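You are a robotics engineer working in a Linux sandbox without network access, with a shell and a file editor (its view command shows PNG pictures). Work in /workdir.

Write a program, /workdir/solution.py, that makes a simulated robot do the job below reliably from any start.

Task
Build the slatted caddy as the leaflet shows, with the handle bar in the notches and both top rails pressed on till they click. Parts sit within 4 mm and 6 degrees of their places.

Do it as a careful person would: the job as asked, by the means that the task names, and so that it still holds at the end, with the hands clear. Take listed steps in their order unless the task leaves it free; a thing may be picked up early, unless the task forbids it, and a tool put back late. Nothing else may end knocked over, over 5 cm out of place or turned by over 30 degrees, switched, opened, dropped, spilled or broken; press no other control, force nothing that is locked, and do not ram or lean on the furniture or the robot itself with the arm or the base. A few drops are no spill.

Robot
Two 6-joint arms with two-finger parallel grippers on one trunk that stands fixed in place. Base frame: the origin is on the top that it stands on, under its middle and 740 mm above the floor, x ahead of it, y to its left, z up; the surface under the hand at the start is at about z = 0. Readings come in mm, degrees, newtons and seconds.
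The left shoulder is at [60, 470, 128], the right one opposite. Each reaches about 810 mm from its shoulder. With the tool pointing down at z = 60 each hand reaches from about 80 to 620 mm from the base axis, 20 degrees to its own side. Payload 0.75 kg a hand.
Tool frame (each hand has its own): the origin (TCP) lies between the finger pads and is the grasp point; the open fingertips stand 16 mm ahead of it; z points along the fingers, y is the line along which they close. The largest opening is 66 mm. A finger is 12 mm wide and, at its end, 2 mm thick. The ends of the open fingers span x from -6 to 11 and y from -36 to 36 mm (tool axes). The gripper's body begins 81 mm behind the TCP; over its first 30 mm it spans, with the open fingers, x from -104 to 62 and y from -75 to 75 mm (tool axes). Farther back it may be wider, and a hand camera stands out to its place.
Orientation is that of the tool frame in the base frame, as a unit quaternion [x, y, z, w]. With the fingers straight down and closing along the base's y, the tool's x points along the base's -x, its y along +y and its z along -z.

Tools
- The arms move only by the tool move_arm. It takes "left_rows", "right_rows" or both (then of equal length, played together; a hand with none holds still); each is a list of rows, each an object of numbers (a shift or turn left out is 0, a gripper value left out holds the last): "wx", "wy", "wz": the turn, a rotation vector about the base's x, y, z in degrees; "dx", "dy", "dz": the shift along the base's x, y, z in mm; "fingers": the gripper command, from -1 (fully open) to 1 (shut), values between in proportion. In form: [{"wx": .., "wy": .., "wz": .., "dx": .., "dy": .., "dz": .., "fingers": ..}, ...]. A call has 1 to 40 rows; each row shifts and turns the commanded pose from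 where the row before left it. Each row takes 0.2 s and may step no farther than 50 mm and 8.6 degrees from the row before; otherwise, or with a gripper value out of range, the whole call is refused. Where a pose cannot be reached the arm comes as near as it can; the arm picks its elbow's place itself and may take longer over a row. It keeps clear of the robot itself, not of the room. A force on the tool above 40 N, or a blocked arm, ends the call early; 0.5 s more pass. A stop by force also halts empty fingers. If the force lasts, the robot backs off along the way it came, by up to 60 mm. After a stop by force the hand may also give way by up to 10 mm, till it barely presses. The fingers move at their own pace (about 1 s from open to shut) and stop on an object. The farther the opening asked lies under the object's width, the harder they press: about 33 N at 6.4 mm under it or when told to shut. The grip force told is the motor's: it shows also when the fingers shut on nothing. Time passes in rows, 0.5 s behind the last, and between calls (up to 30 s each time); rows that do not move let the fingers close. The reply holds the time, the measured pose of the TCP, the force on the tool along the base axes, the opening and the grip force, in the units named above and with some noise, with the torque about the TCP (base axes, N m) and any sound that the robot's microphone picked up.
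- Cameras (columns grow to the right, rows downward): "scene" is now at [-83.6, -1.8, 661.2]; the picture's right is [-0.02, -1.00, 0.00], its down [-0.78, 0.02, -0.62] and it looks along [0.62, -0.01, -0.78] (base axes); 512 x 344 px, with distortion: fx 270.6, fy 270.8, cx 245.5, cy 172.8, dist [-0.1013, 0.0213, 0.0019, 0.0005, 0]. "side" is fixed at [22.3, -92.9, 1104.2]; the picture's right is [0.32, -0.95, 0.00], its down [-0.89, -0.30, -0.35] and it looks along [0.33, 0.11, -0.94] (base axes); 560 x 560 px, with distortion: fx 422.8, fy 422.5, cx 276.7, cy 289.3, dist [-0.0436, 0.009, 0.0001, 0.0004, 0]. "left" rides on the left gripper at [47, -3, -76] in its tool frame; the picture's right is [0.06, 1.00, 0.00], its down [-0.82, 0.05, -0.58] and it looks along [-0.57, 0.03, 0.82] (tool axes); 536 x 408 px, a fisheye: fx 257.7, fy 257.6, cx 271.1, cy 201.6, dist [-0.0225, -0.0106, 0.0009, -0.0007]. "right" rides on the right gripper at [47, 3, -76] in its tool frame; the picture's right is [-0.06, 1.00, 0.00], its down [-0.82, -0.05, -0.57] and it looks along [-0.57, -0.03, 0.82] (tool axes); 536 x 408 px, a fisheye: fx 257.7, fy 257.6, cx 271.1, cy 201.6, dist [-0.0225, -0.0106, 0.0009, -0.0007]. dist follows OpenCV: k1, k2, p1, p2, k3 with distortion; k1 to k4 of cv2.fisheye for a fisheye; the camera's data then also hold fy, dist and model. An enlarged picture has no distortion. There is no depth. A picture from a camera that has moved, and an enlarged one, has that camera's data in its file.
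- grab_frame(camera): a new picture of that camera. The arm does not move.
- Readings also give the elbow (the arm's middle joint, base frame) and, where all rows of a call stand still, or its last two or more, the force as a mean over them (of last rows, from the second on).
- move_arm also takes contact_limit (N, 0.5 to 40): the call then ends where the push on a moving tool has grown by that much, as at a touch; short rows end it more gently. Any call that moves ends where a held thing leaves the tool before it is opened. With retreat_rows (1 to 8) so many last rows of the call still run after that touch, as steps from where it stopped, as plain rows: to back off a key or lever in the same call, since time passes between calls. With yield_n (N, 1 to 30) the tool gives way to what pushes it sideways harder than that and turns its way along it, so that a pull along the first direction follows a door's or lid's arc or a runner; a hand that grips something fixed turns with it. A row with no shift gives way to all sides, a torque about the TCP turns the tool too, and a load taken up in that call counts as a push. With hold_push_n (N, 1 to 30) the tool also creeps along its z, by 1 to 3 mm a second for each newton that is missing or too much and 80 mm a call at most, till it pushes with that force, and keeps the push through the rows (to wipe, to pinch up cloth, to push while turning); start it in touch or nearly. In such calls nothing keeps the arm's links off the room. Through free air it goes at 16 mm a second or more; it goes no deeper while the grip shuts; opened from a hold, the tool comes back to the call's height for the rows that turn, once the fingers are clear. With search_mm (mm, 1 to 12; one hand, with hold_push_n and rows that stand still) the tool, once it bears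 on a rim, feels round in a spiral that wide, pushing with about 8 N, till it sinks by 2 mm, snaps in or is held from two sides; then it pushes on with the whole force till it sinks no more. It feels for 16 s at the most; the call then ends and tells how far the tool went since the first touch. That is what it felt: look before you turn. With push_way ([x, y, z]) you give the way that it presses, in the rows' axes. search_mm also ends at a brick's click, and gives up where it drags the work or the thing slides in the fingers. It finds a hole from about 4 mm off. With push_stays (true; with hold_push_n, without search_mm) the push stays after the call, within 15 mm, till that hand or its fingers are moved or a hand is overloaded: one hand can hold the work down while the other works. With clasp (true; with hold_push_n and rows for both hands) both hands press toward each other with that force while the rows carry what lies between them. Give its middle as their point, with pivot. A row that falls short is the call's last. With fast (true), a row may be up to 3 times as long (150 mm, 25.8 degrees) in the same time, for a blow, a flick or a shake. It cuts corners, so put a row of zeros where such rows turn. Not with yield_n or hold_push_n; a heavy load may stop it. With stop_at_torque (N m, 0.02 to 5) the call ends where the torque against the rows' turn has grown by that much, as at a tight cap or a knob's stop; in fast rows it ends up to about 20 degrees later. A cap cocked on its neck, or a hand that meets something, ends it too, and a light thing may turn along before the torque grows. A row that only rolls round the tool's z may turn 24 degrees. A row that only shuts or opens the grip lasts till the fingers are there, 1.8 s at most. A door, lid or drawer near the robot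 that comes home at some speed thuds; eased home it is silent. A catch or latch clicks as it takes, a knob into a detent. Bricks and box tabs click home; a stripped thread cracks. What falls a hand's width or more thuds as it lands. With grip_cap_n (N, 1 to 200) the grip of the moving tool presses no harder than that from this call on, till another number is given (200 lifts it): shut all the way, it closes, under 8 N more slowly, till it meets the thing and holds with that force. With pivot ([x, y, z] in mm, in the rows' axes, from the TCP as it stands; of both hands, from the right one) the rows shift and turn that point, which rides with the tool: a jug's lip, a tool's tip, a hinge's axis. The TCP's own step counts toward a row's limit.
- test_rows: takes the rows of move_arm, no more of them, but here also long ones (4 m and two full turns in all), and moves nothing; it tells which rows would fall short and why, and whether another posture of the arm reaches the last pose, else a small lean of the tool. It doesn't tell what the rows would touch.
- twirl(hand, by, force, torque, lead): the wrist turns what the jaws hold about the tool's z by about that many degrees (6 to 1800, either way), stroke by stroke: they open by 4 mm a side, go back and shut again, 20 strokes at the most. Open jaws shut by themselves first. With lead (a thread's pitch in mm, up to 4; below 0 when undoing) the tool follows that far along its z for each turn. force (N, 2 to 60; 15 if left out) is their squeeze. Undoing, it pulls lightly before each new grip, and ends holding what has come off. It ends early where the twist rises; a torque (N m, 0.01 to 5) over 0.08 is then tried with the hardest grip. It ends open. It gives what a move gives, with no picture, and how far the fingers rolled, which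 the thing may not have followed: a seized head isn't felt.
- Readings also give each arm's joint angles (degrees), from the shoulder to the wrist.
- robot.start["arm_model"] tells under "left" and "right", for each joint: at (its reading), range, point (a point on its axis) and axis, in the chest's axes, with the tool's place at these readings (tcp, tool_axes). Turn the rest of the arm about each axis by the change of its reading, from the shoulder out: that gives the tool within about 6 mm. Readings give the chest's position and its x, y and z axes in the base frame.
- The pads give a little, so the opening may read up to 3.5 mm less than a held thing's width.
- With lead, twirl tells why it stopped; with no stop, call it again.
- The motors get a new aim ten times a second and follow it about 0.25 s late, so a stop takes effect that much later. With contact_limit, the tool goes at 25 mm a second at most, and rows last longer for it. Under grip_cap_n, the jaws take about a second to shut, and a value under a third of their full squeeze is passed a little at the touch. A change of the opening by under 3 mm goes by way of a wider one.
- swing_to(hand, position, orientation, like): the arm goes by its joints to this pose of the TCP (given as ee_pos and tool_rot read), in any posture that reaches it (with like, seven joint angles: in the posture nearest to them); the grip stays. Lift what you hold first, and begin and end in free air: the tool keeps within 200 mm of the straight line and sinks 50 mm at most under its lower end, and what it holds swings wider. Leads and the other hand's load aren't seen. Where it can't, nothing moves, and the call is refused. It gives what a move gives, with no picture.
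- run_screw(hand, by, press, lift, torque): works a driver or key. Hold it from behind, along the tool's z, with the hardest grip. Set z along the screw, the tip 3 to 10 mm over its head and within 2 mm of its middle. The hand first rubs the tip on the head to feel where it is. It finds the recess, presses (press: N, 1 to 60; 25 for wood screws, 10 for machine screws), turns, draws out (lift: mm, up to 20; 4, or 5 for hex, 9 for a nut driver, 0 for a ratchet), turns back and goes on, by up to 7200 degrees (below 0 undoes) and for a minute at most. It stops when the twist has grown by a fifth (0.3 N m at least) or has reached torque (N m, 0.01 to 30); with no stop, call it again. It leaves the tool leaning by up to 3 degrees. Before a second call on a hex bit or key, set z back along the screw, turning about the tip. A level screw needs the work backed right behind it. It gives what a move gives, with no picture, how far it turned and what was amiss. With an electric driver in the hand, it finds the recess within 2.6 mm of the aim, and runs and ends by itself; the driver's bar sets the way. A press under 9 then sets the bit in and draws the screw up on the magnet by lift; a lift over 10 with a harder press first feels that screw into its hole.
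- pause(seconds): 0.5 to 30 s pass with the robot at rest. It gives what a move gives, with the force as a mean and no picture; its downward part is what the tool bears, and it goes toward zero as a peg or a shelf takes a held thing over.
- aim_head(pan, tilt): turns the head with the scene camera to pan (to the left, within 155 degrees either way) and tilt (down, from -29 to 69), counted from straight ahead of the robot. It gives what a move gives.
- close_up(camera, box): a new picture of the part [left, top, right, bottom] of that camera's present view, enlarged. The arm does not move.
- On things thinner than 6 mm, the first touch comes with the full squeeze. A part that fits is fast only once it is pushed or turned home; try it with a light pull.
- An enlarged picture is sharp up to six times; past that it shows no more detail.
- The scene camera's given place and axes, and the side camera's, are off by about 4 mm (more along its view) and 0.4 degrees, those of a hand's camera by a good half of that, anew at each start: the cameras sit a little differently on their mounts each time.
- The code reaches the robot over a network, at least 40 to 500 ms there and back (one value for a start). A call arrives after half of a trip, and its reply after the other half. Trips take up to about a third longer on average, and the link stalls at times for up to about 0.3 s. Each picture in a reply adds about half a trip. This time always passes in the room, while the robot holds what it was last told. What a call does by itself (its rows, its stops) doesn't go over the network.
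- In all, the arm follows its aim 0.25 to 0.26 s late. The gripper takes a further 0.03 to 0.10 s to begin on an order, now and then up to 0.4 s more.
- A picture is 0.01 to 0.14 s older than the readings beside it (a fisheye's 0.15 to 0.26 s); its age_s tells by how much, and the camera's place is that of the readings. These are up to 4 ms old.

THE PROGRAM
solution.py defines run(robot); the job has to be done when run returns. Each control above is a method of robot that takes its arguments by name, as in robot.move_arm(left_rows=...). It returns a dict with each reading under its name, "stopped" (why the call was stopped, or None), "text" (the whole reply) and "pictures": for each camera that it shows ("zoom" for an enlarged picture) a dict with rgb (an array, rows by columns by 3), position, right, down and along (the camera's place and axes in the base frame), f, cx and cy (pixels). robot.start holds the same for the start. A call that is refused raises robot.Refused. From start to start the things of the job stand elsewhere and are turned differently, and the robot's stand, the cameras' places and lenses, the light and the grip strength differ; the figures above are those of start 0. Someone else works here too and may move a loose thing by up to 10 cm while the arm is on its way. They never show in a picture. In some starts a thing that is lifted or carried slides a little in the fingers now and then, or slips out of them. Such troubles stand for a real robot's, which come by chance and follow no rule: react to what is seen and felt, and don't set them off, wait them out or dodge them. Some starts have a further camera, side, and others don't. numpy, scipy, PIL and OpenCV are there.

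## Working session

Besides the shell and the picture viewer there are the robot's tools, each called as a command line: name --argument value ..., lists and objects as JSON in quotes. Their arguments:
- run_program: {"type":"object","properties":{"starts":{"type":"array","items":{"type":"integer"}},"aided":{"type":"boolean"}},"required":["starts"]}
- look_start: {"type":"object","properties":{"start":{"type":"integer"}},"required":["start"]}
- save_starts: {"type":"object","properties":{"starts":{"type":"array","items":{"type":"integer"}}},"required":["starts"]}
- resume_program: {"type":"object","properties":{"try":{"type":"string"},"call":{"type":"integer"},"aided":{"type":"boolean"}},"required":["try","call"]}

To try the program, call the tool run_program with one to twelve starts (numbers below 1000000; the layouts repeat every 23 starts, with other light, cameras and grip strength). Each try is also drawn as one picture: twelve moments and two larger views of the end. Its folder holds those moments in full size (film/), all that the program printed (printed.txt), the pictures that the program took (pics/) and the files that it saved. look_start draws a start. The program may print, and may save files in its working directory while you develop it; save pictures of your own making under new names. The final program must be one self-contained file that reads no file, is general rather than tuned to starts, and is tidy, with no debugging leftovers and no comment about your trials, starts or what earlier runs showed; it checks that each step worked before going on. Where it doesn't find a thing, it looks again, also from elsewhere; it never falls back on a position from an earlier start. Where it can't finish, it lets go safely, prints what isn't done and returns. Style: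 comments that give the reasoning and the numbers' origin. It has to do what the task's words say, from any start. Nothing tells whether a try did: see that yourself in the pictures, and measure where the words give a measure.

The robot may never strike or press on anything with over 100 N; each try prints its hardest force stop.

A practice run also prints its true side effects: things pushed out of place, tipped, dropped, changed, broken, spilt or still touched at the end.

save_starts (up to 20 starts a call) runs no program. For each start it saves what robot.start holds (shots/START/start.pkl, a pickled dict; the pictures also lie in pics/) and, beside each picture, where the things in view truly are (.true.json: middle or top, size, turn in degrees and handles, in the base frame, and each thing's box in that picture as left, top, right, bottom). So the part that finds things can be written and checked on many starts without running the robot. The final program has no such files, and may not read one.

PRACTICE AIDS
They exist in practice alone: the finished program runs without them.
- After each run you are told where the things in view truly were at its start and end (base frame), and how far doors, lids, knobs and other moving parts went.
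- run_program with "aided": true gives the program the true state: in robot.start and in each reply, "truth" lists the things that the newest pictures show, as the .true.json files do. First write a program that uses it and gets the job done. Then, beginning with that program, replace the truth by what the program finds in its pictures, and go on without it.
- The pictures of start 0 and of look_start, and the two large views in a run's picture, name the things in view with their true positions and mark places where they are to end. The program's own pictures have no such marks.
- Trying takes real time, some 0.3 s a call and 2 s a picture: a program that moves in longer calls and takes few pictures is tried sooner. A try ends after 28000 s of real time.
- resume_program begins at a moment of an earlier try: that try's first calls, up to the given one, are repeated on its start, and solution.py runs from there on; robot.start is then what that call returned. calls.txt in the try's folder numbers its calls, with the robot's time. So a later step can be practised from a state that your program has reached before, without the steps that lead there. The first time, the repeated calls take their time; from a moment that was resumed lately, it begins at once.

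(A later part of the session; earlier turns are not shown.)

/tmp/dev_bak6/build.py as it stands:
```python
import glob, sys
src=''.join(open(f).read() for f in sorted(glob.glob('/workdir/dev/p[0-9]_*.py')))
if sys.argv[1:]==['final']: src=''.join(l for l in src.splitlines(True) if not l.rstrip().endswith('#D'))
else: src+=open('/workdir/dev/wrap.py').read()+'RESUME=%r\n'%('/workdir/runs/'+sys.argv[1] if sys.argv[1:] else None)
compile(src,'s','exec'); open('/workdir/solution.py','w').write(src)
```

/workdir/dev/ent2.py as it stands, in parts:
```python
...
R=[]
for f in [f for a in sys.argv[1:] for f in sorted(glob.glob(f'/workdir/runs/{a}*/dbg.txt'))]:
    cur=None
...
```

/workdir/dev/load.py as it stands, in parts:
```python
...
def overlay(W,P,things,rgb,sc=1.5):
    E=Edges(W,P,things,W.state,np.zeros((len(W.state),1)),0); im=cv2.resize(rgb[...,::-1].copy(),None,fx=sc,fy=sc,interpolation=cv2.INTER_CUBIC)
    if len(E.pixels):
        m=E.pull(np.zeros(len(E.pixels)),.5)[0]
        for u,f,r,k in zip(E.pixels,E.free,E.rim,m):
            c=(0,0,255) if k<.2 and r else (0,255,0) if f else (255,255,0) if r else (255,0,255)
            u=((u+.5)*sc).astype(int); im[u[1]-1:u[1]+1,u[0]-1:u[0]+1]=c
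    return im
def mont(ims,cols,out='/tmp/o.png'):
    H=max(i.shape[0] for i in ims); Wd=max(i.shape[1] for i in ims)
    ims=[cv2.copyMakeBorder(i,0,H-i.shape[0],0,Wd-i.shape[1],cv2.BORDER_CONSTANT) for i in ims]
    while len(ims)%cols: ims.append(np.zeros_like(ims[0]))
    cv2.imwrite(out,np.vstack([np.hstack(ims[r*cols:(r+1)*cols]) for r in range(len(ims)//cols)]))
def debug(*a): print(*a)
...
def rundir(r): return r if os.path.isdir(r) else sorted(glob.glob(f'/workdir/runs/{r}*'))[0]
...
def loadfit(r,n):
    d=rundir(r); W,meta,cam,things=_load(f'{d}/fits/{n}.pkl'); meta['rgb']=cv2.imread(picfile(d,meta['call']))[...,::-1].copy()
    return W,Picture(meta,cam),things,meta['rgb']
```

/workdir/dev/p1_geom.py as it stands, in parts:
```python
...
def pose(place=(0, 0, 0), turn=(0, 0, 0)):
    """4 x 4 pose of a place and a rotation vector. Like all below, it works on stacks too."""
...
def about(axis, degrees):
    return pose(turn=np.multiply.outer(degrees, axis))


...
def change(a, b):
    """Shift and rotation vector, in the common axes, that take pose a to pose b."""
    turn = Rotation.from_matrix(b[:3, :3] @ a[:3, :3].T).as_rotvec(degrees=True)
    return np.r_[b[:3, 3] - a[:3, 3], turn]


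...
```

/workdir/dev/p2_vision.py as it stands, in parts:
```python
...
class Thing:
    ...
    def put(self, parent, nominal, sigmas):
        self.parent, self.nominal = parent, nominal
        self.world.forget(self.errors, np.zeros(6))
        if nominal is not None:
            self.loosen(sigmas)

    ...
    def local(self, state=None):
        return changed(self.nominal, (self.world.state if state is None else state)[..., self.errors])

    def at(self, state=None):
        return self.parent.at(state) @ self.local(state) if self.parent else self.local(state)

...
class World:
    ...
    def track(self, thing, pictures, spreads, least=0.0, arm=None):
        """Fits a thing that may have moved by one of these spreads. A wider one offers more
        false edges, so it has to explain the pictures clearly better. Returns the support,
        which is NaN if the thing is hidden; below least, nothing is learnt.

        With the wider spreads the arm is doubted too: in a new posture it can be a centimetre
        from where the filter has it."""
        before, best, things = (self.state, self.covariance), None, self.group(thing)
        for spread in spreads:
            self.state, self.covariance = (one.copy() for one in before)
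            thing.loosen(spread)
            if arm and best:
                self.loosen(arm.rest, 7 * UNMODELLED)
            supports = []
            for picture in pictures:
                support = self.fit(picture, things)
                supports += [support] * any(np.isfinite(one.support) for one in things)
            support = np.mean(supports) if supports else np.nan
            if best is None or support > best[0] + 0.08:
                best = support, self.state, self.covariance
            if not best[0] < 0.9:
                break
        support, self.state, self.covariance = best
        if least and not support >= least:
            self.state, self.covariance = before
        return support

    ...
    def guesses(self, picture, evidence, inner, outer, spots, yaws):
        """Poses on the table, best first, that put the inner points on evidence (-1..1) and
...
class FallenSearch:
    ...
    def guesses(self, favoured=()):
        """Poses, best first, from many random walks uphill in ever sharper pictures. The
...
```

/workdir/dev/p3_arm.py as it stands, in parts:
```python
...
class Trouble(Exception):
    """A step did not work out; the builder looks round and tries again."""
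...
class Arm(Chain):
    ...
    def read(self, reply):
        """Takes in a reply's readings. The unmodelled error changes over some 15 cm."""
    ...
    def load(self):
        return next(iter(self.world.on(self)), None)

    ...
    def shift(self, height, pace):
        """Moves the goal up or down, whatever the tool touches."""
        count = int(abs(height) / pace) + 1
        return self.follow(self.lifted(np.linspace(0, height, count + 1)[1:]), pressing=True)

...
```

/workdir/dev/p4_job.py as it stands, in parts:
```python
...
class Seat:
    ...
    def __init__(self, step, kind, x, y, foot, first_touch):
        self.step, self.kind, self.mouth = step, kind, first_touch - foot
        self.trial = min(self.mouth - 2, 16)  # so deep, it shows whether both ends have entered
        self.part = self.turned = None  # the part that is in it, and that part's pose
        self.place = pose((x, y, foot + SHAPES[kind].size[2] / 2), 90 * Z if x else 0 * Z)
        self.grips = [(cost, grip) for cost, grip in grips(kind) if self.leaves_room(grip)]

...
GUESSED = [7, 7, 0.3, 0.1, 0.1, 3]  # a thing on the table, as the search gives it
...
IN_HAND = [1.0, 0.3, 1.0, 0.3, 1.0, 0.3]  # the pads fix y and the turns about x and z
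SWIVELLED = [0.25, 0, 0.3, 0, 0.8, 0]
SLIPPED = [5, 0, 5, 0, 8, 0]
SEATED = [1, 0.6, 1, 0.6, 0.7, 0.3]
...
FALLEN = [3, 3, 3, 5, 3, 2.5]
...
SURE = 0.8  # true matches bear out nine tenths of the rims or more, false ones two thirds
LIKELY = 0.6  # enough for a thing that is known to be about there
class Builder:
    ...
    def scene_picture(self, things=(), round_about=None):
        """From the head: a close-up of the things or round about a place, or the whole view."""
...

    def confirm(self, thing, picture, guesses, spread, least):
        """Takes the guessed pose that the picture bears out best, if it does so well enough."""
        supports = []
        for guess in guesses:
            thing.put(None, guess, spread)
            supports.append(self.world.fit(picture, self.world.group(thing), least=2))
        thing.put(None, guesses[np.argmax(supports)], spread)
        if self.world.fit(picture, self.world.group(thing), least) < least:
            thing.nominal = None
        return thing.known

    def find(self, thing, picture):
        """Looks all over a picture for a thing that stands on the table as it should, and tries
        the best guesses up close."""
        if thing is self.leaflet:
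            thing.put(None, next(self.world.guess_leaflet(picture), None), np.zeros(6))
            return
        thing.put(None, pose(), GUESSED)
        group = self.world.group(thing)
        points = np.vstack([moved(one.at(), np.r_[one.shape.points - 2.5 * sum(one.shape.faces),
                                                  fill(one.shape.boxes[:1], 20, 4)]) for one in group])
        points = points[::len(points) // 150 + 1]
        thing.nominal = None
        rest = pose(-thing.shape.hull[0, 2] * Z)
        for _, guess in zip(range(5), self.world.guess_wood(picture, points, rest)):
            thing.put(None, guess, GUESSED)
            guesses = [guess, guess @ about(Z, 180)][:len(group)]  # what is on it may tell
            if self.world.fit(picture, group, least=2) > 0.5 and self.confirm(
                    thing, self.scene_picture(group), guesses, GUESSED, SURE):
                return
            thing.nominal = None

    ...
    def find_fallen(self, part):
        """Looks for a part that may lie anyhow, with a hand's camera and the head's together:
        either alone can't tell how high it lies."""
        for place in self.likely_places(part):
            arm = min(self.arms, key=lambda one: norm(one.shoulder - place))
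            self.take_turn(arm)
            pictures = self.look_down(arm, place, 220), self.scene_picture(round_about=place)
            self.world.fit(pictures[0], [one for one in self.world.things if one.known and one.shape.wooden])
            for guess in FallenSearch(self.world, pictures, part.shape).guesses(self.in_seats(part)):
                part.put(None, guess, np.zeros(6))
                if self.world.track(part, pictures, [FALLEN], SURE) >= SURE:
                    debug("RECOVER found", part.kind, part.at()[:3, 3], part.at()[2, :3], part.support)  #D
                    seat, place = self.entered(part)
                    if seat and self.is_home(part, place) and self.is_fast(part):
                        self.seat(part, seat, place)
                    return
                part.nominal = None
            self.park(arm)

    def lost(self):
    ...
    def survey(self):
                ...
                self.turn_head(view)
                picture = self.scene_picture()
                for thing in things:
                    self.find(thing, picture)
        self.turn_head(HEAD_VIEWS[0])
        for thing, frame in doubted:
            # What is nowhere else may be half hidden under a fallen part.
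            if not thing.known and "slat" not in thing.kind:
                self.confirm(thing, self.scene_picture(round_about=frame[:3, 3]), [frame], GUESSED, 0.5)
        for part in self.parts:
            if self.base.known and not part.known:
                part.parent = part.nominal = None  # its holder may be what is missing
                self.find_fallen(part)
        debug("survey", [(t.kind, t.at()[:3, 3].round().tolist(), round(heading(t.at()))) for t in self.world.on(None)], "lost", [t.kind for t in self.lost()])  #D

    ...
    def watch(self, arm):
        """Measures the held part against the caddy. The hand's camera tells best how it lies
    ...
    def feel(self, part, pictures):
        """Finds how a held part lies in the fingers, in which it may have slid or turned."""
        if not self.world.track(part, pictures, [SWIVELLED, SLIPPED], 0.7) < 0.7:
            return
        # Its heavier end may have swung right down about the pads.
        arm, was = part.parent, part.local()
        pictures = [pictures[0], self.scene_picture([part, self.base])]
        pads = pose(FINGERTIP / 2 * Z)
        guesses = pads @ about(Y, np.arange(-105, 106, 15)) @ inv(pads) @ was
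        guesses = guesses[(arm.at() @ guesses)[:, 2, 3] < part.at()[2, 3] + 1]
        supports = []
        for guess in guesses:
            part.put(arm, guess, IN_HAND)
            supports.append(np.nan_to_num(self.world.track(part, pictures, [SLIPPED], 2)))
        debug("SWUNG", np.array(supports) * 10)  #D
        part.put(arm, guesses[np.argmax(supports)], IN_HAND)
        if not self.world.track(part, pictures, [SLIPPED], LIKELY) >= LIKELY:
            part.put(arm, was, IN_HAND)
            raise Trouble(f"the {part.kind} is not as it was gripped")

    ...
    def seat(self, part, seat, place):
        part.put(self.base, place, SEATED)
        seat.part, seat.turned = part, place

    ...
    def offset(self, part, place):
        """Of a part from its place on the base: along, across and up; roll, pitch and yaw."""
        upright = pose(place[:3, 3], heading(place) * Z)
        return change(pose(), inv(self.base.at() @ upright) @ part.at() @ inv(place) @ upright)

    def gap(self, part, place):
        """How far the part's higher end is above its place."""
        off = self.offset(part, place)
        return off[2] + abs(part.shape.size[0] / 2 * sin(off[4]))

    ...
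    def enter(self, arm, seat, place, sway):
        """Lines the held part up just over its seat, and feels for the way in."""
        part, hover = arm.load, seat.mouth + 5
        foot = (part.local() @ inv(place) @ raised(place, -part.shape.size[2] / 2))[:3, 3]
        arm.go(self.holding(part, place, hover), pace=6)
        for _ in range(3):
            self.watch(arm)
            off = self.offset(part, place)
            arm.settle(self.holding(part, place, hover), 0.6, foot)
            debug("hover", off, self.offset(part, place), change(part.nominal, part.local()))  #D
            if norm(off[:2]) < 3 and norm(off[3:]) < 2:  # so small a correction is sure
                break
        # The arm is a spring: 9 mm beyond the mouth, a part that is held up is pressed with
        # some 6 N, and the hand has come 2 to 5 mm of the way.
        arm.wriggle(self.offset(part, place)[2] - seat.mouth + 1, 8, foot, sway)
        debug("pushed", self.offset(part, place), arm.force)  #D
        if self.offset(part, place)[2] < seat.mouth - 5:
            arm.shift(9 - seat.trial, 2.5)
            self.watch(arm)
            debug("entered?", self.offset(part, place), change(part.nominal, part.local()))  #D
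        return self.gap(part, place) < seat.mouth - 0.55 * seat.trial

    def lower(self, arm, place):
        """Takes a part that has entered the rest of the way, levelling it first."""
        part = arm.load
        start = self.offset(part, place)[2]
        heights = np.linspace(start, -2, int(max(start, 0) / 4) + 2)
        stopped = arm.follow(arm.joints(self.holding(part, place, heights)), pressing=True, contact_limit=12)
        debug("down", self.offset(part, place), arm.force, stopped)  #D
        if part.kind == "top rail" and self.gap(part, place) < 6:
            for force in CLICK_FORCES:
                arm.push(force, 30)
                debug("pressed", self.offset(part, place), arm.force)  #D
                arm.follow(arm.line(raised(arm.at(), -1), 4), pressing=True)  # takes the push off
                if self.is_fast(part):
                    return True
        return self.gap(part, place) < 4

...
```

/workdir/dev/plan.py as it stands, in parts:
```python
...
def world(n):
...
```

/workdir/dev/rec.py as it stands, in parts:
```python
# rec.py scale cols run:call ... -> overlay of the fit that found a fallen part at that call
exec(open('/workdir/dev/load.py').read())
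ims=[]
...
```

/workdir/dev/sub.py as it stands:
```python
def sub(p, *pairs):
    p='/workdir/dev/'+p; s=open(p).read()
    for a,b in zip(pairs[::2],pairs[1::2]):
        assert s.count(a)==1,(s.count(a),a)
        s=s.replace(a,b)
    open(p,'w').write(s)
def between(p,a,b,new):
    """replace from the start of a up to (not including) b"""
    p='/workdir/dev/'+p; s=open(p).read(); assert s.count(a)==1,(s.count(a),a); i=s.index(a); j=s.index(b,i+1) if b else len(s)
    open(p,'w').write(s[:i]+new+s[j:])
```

```bash
cd /workdir && python - <<'EOF'
exec(open('/workdir/dev/sub.py').read())
sub('p4_job.py', "        self.trial = min(self.mouth - 2, 16)  # so deep, it shows whether both ends have entered\n", "")
between('p4_job.py', '''        debug("pushed", self.offset''', '    def lower(self', '''        debug("pushed", self.offset(part, place), arm.force)  #D
        # 12 mm deep it shows whether both ends are in: one that is held up tilts the part.
        self.sink(arm, place, max(seat.mouth - 12, 4))
        self.watch(arm)
        debug("entered?", self.offset(part, place), change(part.nominal, part.local()))  #D
        return self.gap(part, place) < seat.mouth - 6

    def sink(self, arm, place, height):
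        """Goes on down till the held part is at this height or bears on something. Friction
        may hold the arm several mm short of its aim."""
        for _ in range(3):
            rest = self.offset(arm.load, place)[2] - height
            if rest > 1.5 and arm.force[2] < 4:
                arm.shift(-min(rest + 2, 7), 2.5)

''')
sub('p4_job.py', '''        debug("down", self.offset(part, place), arm.force, stopped)  #D
''', '''        if not stopped:
            self.sink(arm, place, 0)
        debug("down", self.offset(part, place), arm.force, stopped)  #D
''')
between('p4_job.py', '    def confirm(self', '    def find(self', '''    def confirm(self, thing, guesses, pictures, spread, least):
        """Takes the guessed pose that the pictures bear out best, if they do so well enough."""
        def support(guess, least):
            thing.put(thing.parent, guess, np.zeros(6))
            return np.nan_to_num(self.world.track(thing, pictures, [spread], least))

        best = max(guesses, key=lambda guess: support(guess, 2)) if len(guesses) > 1 else guesses[0]
        if support(best, least) < least:
            thing.nominal = None
        return thing.known

''')
sub('p4_job.py', "thing, self.scene_picture(group), guesses, GUESSED, SURE):", "thing, guesses, [self.scene_picture(group)], GUESSED, SURE):",
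"self.confirm(thing, self.scene_picture(round_about=frame[:3, 3]), [frame], GUESSED, 0.5)", "self.confirm(thing, [frame], [self.scene_picture(round_about=frame[:3, 3])], GUESSED, 0.5)",
'''                part.put(None, guess, np.zeros(6))
                if self.world.track(part, pictures, [FALLEN], SURE) >= SURE:
''', '''                turns = [pose(), about(X, 180)][:1 + (part.kind == "notched slat")]
                if self.confirm(part, guess @ turns, pictures, FALLEN, SURE):
''', '''                    return
                part.nominal = None
''', '''                    return
''')
between('p4_job.py', '''        supports = []
        for guess in guesses:
            part.put(arm, guess, IN_HAND)''', '            raise Trouble(f"the {part.kind} is not as', '''        debug("SWUNG")  #D
        if not self.confirm(part, guesses, pictures, SLIPPED, LIKELY):
            part.put(arm, was, IN_HAND)
''')
sub('p4_job.py', "SLIPPED = [5, 0, 5, 0, 8, 0]", "SLIPPED = [5, 0.2, 5, 0.2, 8, 0.2]")
EOF
grep -n "def guesses" -A6 dev/p2_vision.py | head -5; cat > /tmp/g6.py <<'EOF'
exec(open('/workdir/dev/load.py').read())
d=rundir('030_start236'); L=[l for l in open(d+'/dbg.txt') if l.startswith('[225 ') and '  fit' in l]; print(''.join(L))
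n=[int(l.split()[2][3:]) for l in L if 'notched slatx1' in l]
W,P,things,rgb=loadfit(d,n[0]); W2,P2,_,rgb2=loadfit(d,n[1]); head=P2.camera; head.world=W; part=things[0]; g=part.nominal.copy(); ims=[]
for t in pose(),about(X,180):
    part.put(None,g@t,np.zeros(6)); s=(W.state.copy(),W.covariance.copy()); print(W.track(part,[P,P2],[FALLEN]),part.at()[:3,2:].T)
    ims.append(overlay(W,P,[part],rgb,1)); W.state,W.covariance=s
mont(ims,2)
EOF
python /tmp/g6.py
```

```text
329:    def guesses(self, picture, evidence, inner, outer, spots, yaws):
330-        """Poses on the table, best first, that put the inner points on evidence (-1..1) and
331-        the outer ones off it."""
332-        view, evidence = inv(picture.camera.at()), np.nan_to_num(evidence)
333-
[225 508s]    fit149 right basex11 0.99 d=1.9/0.3
[225 508s]    fit150 right notched slatx1 1.00 d=0.7/0.5
[225 508s]    fit151 scene notched slatx1 0.79 d=0.4/0.5

0.8925195283973024 [[  -0.      0.     -1.  ]
 [ 222.38 -292.6    30.56]]
1.0 [[   0.     -0.      1.  ]
 [ 222.49 -292.7    30.36]]
```

View /tmp/o.png

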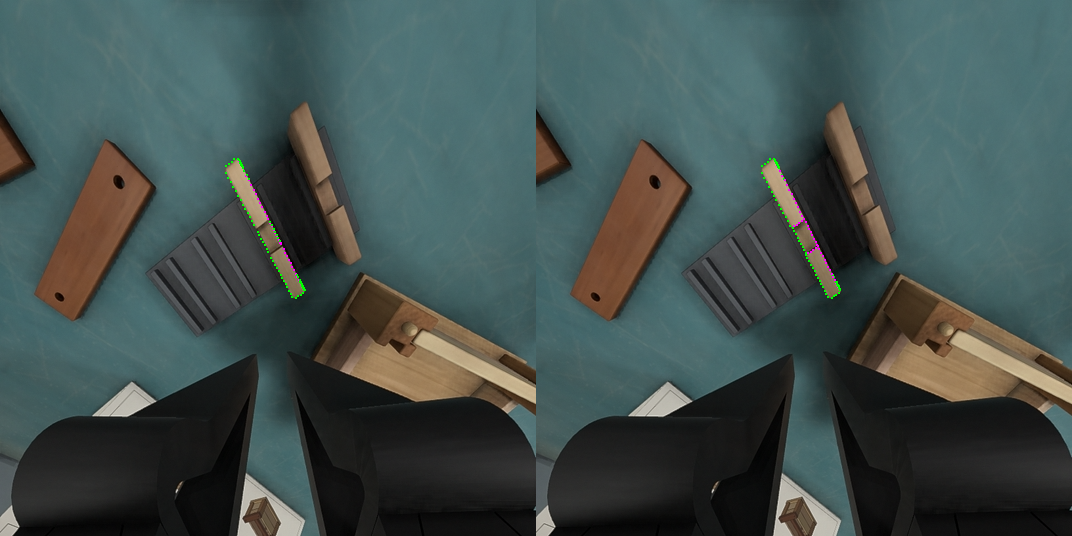

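```bash
cd /workdir && wc -l dev/p*.py && cat dev/build.py
```

```text
   282 dev/p1_geom.py
   501 dev/p2_vision.py
   278 dev/p3_arm.py
   988 dev/p4_job.py
    34 dev/plan.py
  2083 total
import glob, sys, os, re
src=''.join(open(f).read() for f in sorted(glob.glob('/workdir/dev/p[0-9]_*.py')))
if sys.argv[1:]==['final']: src=''.join(l for l in src.splitlines(True) if not l.rstrip().endswith('#D'))
else:
    R={}
    for a in sys.argv[1:]:
        d,c=a.split('/'); c=c[2:-4]
        t=re.search(r'^\[%s (\d+)s\]'%c, open('/workdir/runs/%s/dbg.txt'%d).read(), re.M).group(1)
        R[int(t)]='/workdir/runs/'+a
    src+=open('/workdir/dev/wrap.py').read()+'LIMIT=%s\n'%os.environ.get('LIMIT',1800)+'DROPS=%s\n'%os.environ.get('DROPS',0)+'RESUME=%r\n'%R
compile(src,'s','exec'); open('/workdir/solution.py','w').write(src)
```

```bash
cd /workdir && cat dev/p1_geom.py
```

```text
"""Builds the slatted caddy: eight slats, the handle bar and two top rails.

The fits are tight (a 12 mm slat in a 13.3 mm groove) and the arms' readings are off by up to
a centimetre, so all aiming is done by sight. One Kalman filter holds the places of the parts
together with the errors of the arms and cameras; each picture updates it by matching the
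edges of simple box models. Lengths are in mm, angles in degrees, forces in N.
"""
import re
from itertools import product

import cv2
import numpy as np
from scipy.spatial.transform import Rotation

X, Y, Z = np.eye(3)


# ------------------------------------------------------------------------------------ poses

def pose(place=(0, 0, 0), turn=(0, 0, 0)):
    """4 x 4 pose of a place and a rotation vector. Like all below, it works on stacks too."""
    place, turn = np.broadcast_arrays(np.asarray(place, float), np.asarray(turn, float))
    m = np.zeros(place.shape[:-1] + (4, 4))
    rotation = Rotation.from_rotvec(turn.reshape(-1, 3).copy(), degrees=True)
    m[..., :3, :3] = rotation.as_matrix().reshape(place.shape + (3,))
    m[..., :3, 3] = place
    m[..., 3, 3] = 1
    return m


def about(axis, degrees):
    return pose(turn=np.multiply.outer(degrees, axis))


def inv(m):
    return np.linalg.inv(m)


def moved(m, points):
    return points @ np.swapaxes(m[..., :3, :3], -1, -2) + m[..., None, :3, 3]


def change(a, b):
    """Shift and rotation vector, in the common axes, that take pose a to pose b."""
    turn = Rotation.from_matrix(b[:3, :3] @ a[:3, :3].T).as_rotvec(degrees=True)
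    return np.r_[b[:3, 3] - a[:3, 3], turn]


def changed(a, step):
    """The reverse of change()."""
    m = pose(turn=step[..., 3:]) @ a
    m[..., :3, 3] = a[..., :3, 3] + step[..., :3]
    return m


def on_table(x, y, yaw):
    x, y, yaw = np.broadcast_arrays(x, y, yaw)
    return pose(np.stack([x, y, 0 * x], -1), np.multiply.outer(yaw, Z))


def raised(m, height):
    return pose(np.multiply.outer(height, Z)) @ m


def backed(tool, length):
    """A tool pose drawn back along its fingers."""
    return tool @ pose(np.multiply.outer(length, -Z))


def heading(m):
    return np.degrees(np.arctan2(m[..., 1, 0], m[..., 0, 0]))


def norm(v):
    return np.linalg.norm(v, axis=-1)


def unit(v):
    return v / (norm(v)[..., None] + 1e-12)


def sin(degrees):
    return np.sin(np.radians(degrees))


def angle(a, b):
    return np.degrees(np.arccos(np.clip((a * b).sum(-1), -1, 1)))


def grid(*axes):
    return np.stack(np.meshgrid(*axes, indexing="ij"), -1).reshape(-1, len(axes))


# ----------------------------------------------------------------------------------- shapes

def box(x, y, z):
    """Low and high corner from three spans; a single number is a span centred on zero."""
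    return np.array([(-s / 2, s / 2) if np.isscalar(s) else sorted(s) for s in (x, y, z)]).T


def fill(boxes, step, inset=0.0):
    """Points throughout the boxes, at most step apart."""
    return np.vstack([grid(*[np.linspace(a + inset, b - inset, int((b - a) / step) + 2)
                             for a, b in one.T]) for one in boxes])


def distance(points, boxes):
    """From each point to the nearest box; negative inside of one."""
    out = np.maximum(boxes[:, 0] - points[..., None, :], points[..., None, :] - boxes[:, 1])
    return (norm(np.maximum(out, 0)) + np.minimum(out.max(-1), 0)).min(-1)


def entry(start, rays, boxes):
    """How many ray lengths from start each ray first enters a box (inf if never)."""
    ends = (boxes - start) / np.where(np.abs(rays) < 1e-9, 1e-9, rays)[:, None, None]
    into, out = ends.min(2).max(-1), ends.max(2).min(-1)
    return np.where((into < out) & (into > 0), into, np.inf).min(1)


class Shape:
    """A union of boxes. A wooden one also has points along its outer edges, for matching."""

    def __init__(self, boxes, bevel=None, unmatched=(), warm=False):
        self.boxes = np.array([*boxes, *unmatched])
        self.hull = np.array([self.boxes[:, 0].min(0), self.boxes[:, 1].max(0)])
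        self.size, self.corners = self.hull[1] - self.hull[0], grid(*self.hull.T)
        self.bevel = bevel
        self.wooden = bevel is not None
        self.warm = warm or self.wooden  # in colour: wood does not stand out against it
        if self.wooden:
            self.trace_edges(np.array(boxes))

    def trace_edges(self, boxes):
        rows = []
        for number, (one, a, i, j) in enumerate(product(boxes, range(3), (0, 1), (0, 1))):
            b, c = (a + 1) % 3, (a + 2) % 3
            way, first, second = np.eye(3)[[a, b, c]]
            low, high = one[:, a]
            for s in np.linspace(low + 2.5, high - 2.5, min(int((high - low) / 3), 30)):
                rows.append(np.r_[s * way + one[i, b] * first + one[j, c] * second, way,
                                  (2 * i - 1) * first, (2 * j - 1) * second, number])
        rows = np.array(rows)
        # An outer edge has air in three of the four quadrants round it.
        for u, v in (1, -1), (-1, 1), (1, 1):
            beside = rows[:, :3] + 0.2 * (u * rows[:, 6:9] + v * rows[:, 9:12])
            rows = rows[distance(beside, boxes) > 0]
        self.points, self.ways, *self.faces = np.split(rows[:, :12], 4, axis=1)
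        self.edge = rows[:, 12].astype(int)

    def outline(self, eye):
        """Per edge point: where the rounded edge shows from the eye, its outward direction,
        whether it faces the eye, and whether it is a rim (else a crease of two seen faces)."""
        a, b = self.faces
        sight = unit(eye - self.points)
        ca, cb = (sight * a).sum(1), (sight * b).sum(1)
        rim = ca * cb < 0
        out = unit(np.where(rim[:, None], np.abs(cb)[:, None] * a + np.abs(ca)[:, None] * b, a + b))
        return self.points + self.bevel * (out - a - b), out, (ca > 0) | (cb > 0), rim


# The caddy, measured by fitting these models to close pictures. The base's origin is under
# its plate, each other part's in its middle; x runs along the length and z up.
PLATE_TOP, POST_TOP, PEG_TOP = 16.0, 106.0, 119.0
POST_X, POST_Y, POST = 100.0, 62.0, 34.0
GROOVE_WIDTH, GROOVE_DEPTH = 13.3, 8.0
PEG_X, PEG_Y = 103.0, 65.0
SLAT_HEIGHT, SLAT_THICK = 45.0, 12.0
NOTCH_WIDTH, NOTCH_DEPTH = 21.0, 17.0
CORNERS = list(product((-1, 1), repeat=2))


def base_shape():
    boxes, pegs = [box(240, 164, (0, PLATE_TOP))], []
    face, wall, floor = POST / 2, GROOVE_WIDTH / 2, GROOVE_DEPTH - POST / 2
    for sx, sy in CORNERS:
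        # A post is its core and the cheeks of the grooves in its two inner faces.
        for x, y in [((floor, face), (floor, face)), ((-face, floor), (wall, face)),
                     ((wall, face), (-face, floor)), ((-face, -wall), (-face, -wall))]:
            boxes.append(box(sx * np.add(POST_X, x), sy * np.add(POST_Y, y), (PLATE_TOP, POST_TOP)))
        pegs.append(box(8, 8, (POST_TOP, PEG_TOP)) + (sx * PEG_X, sy * PEG_Y, 0))
    return Shape(boxes, 1.0, pegs)


def notched_shape():
    top = SLAT_HEIGHT / 2
    horns = [box((s * NOTCH_WIDTH / 2, s * 52), SLAT_THICK, SLAT_HEIGHT) for s in (-1, 1)]
    return Shape([box(NOTCH_WIDTH, SLAT_THICK, (-top, top - NOTCH_DEPTH)), *horns], 1.0)


SLOTS = 52.0 * np.arange(-1.5, 2)  # where a holder's four slats stand, along its y
HOLDER_FLOOR = 8.0


def holder_shape(width):
    ribs = [box(width, (y + s * 7, y + s * 13), (0, 20)) for y in SLOTS for s in (-1, 1)]
    return Shape([box(width, 200, (0, HOLDER_FLOOR)), *ribs])


SHAPES = {
    "base": base_shape(),
    "long slat": Shape([box(179, SLAT_THICK, SLAT_HEIGHT)], 1.0),
    "end slat": Shape([box(104, SLAT_THICK, SLAT_HEIGHT)], 1.0),
    "notched slat": notched_shape(),
    "handle bar": Shape([box(186, 28, 17), box((93, 106), 20, 17), box((-93, -106), 20, 17)], 1.5),
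    "top rail": Shape([box(164, 40, 15)], 1.5),
    "long holder": holder_shape(140),
    "end holder": holder_shape(80),
    # An A3 sheet, from the middle of its lower edge; the thickness stands for its prop.
    "leaflet": Shape([box((0, 60), 420, (0, 297))], warm=True),
}
LEAFLET_LEAN = 27.0
ROUND_LEAFLET = Shape([box((-10, 60), 450, (-10, 315))])  # with the error of its place
TABLE = box((-20, 730), (-660, 520), (-1, 0))  # the part of it on which things may lie

# The robot, read off pictures of it; only good enough to tell what it hides or would hit.
POLE = Shape([box(90, 90, (0, 25)), box((-45, 28), 60, (0, 110)), box((-75, 5), 55, (110, 230))])
PEDESTAL = Shape([box(190, 110, (0, 20)), box(110, 190, (0, 20)), box(150, 150, (0, 20)),
                  box(110, 110, (0, 80)), box(70, 100, (0, 155))])
UPPER_ARM = Shape([box(40, 60, (0, 320)), box((-20, 85), 100, (275, 325))])
FOREARM = Shape([box(45, 50, (0, 320)), box(50, 80, (200, 320))])
WRIST = Shape([box(44, 156, (-104, -81)), box((30, 64), 34, (-99, -79)),
               box((-135, 0), 44, (-155, -103)), box(76, 80, (-225, -100))])


def finger_shape(opening):
    """The two tapering fingers as stairs: z span, x span, and y span beyond the pad."""
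    stairs = [((16, 4), (-5, 10), (0, 5)), ((4, -10), (-10, 13), (0, 10)),
              ((-10, -25), (-17, 19), (1, 15)), ((-25, -40), (-25, 26), (3, 21)),
              ((-40, -81), (-31, 31), (5, 32))]
    return Shape([box(x, s * np.add(opening / 2, y), z) for z, x, y in stairs for s in (-1, 1)])


# ------------------------------------------------------------------------------- kinematics

# From the start's arm model: the elbow is 300 along and 60 across the upper arm, the forearm
# is 300 long, and the TCP 199.8 beyond the wrist.
ELBOW, FOREARM_LENGTH, HAND_LENGTH = np.array([60.0, 0, 300]), 300.0, 199.8
JOINT_RANGE = np.array([[-175, -104, 15, -175, 8, -175], [175, 70, 178, 175, 126, 175]])
DOWN = about(Y, 180)  # the tool pointing straight down


class Chain:
    """Forward and inverse kinematics of one arm, elbow up and wrist bent down."""

    def __init__(self, side):
        self.sense = -1 if side == "left" else 1  # the left arm's roll joints are mirrored
        self.shoulder = np.array([60, -470.0 * self.sense, 128])

    def links(self, q):
        """Frames of the upper arm, the forearm and the tool."""
        q, roll = np.moveaxis(np.asarray(q, float), -1, 0), self.sense * Z
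        upper = pose(self.shoulder) @ about(roll, q[0]) @ about(Y, q[1])
        fore = upper @ pose(ELBOW) @ about(Y, q[2])
        wrist = fore @ pose(FOREARM_LENGTH * Z) @ about(roll, q[3]) @ about(Y, q[4])
        return upper, fore, wrist @ about(roll, q[5]) @ pose(HAND_LENGTH * Z)

    def tool(self, q):
        return self.links(q)[2]

    def wrist(self, tool):
        """The wrist's place, from the shoulder."""
        return tool[..., :3, 3] - HAND_LENGTH * tool[..., :3, 2] - self.shoulder

    def solve(self, tool):
        """Joint angles for a tool pose; too far a pose gives a straight elbow, out of range."""
        w, upper, kink = self.wrist(tool), norm(ELBOW), np.arctan2(ELBOW[0], ELBOW[2])
        cosine = (norm(w) ** 2 - upper ** 2 - FOREARM_LENGTH ** 2) / (2 * upper * FOREARM_LENGTH)
        bend = np.arccos(np.clip(cosine, -1, 1))
        lean = np.arctan2(norm(w[..., :2]), w[..., 2]) - np.arctan2(
            FOREARM_LENGTH * np.sin(bend), upper + FOREARM_LENGTH * np.cos(bend))
        pan = np.arctan2(w[..., 1], w[..., 0])
        r = about(Y, -np.degrees(lean + bend)) @ about(Z, -np.degrees(pan)) @ tool
        return np.degrees(np.stack([
            self.sense * pan, lean - kink, bend + kink,
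            self.sense * np.arctan2(r[..., 1, 2], r[..., 0, 2]),
            np.arccos(np.clip(r[..., 2, 2], -1, 1)),
            self.sense * np.arctan2(r[..., 2, 1], -r[..., 2, 0])], -1))


def joint_room(q):
    """Degrees left to the nearest joint limit."""
    return np.minimum(q - JOINT_RANGE[0], JOINT_RANGE[1] - q).min(-1)
```

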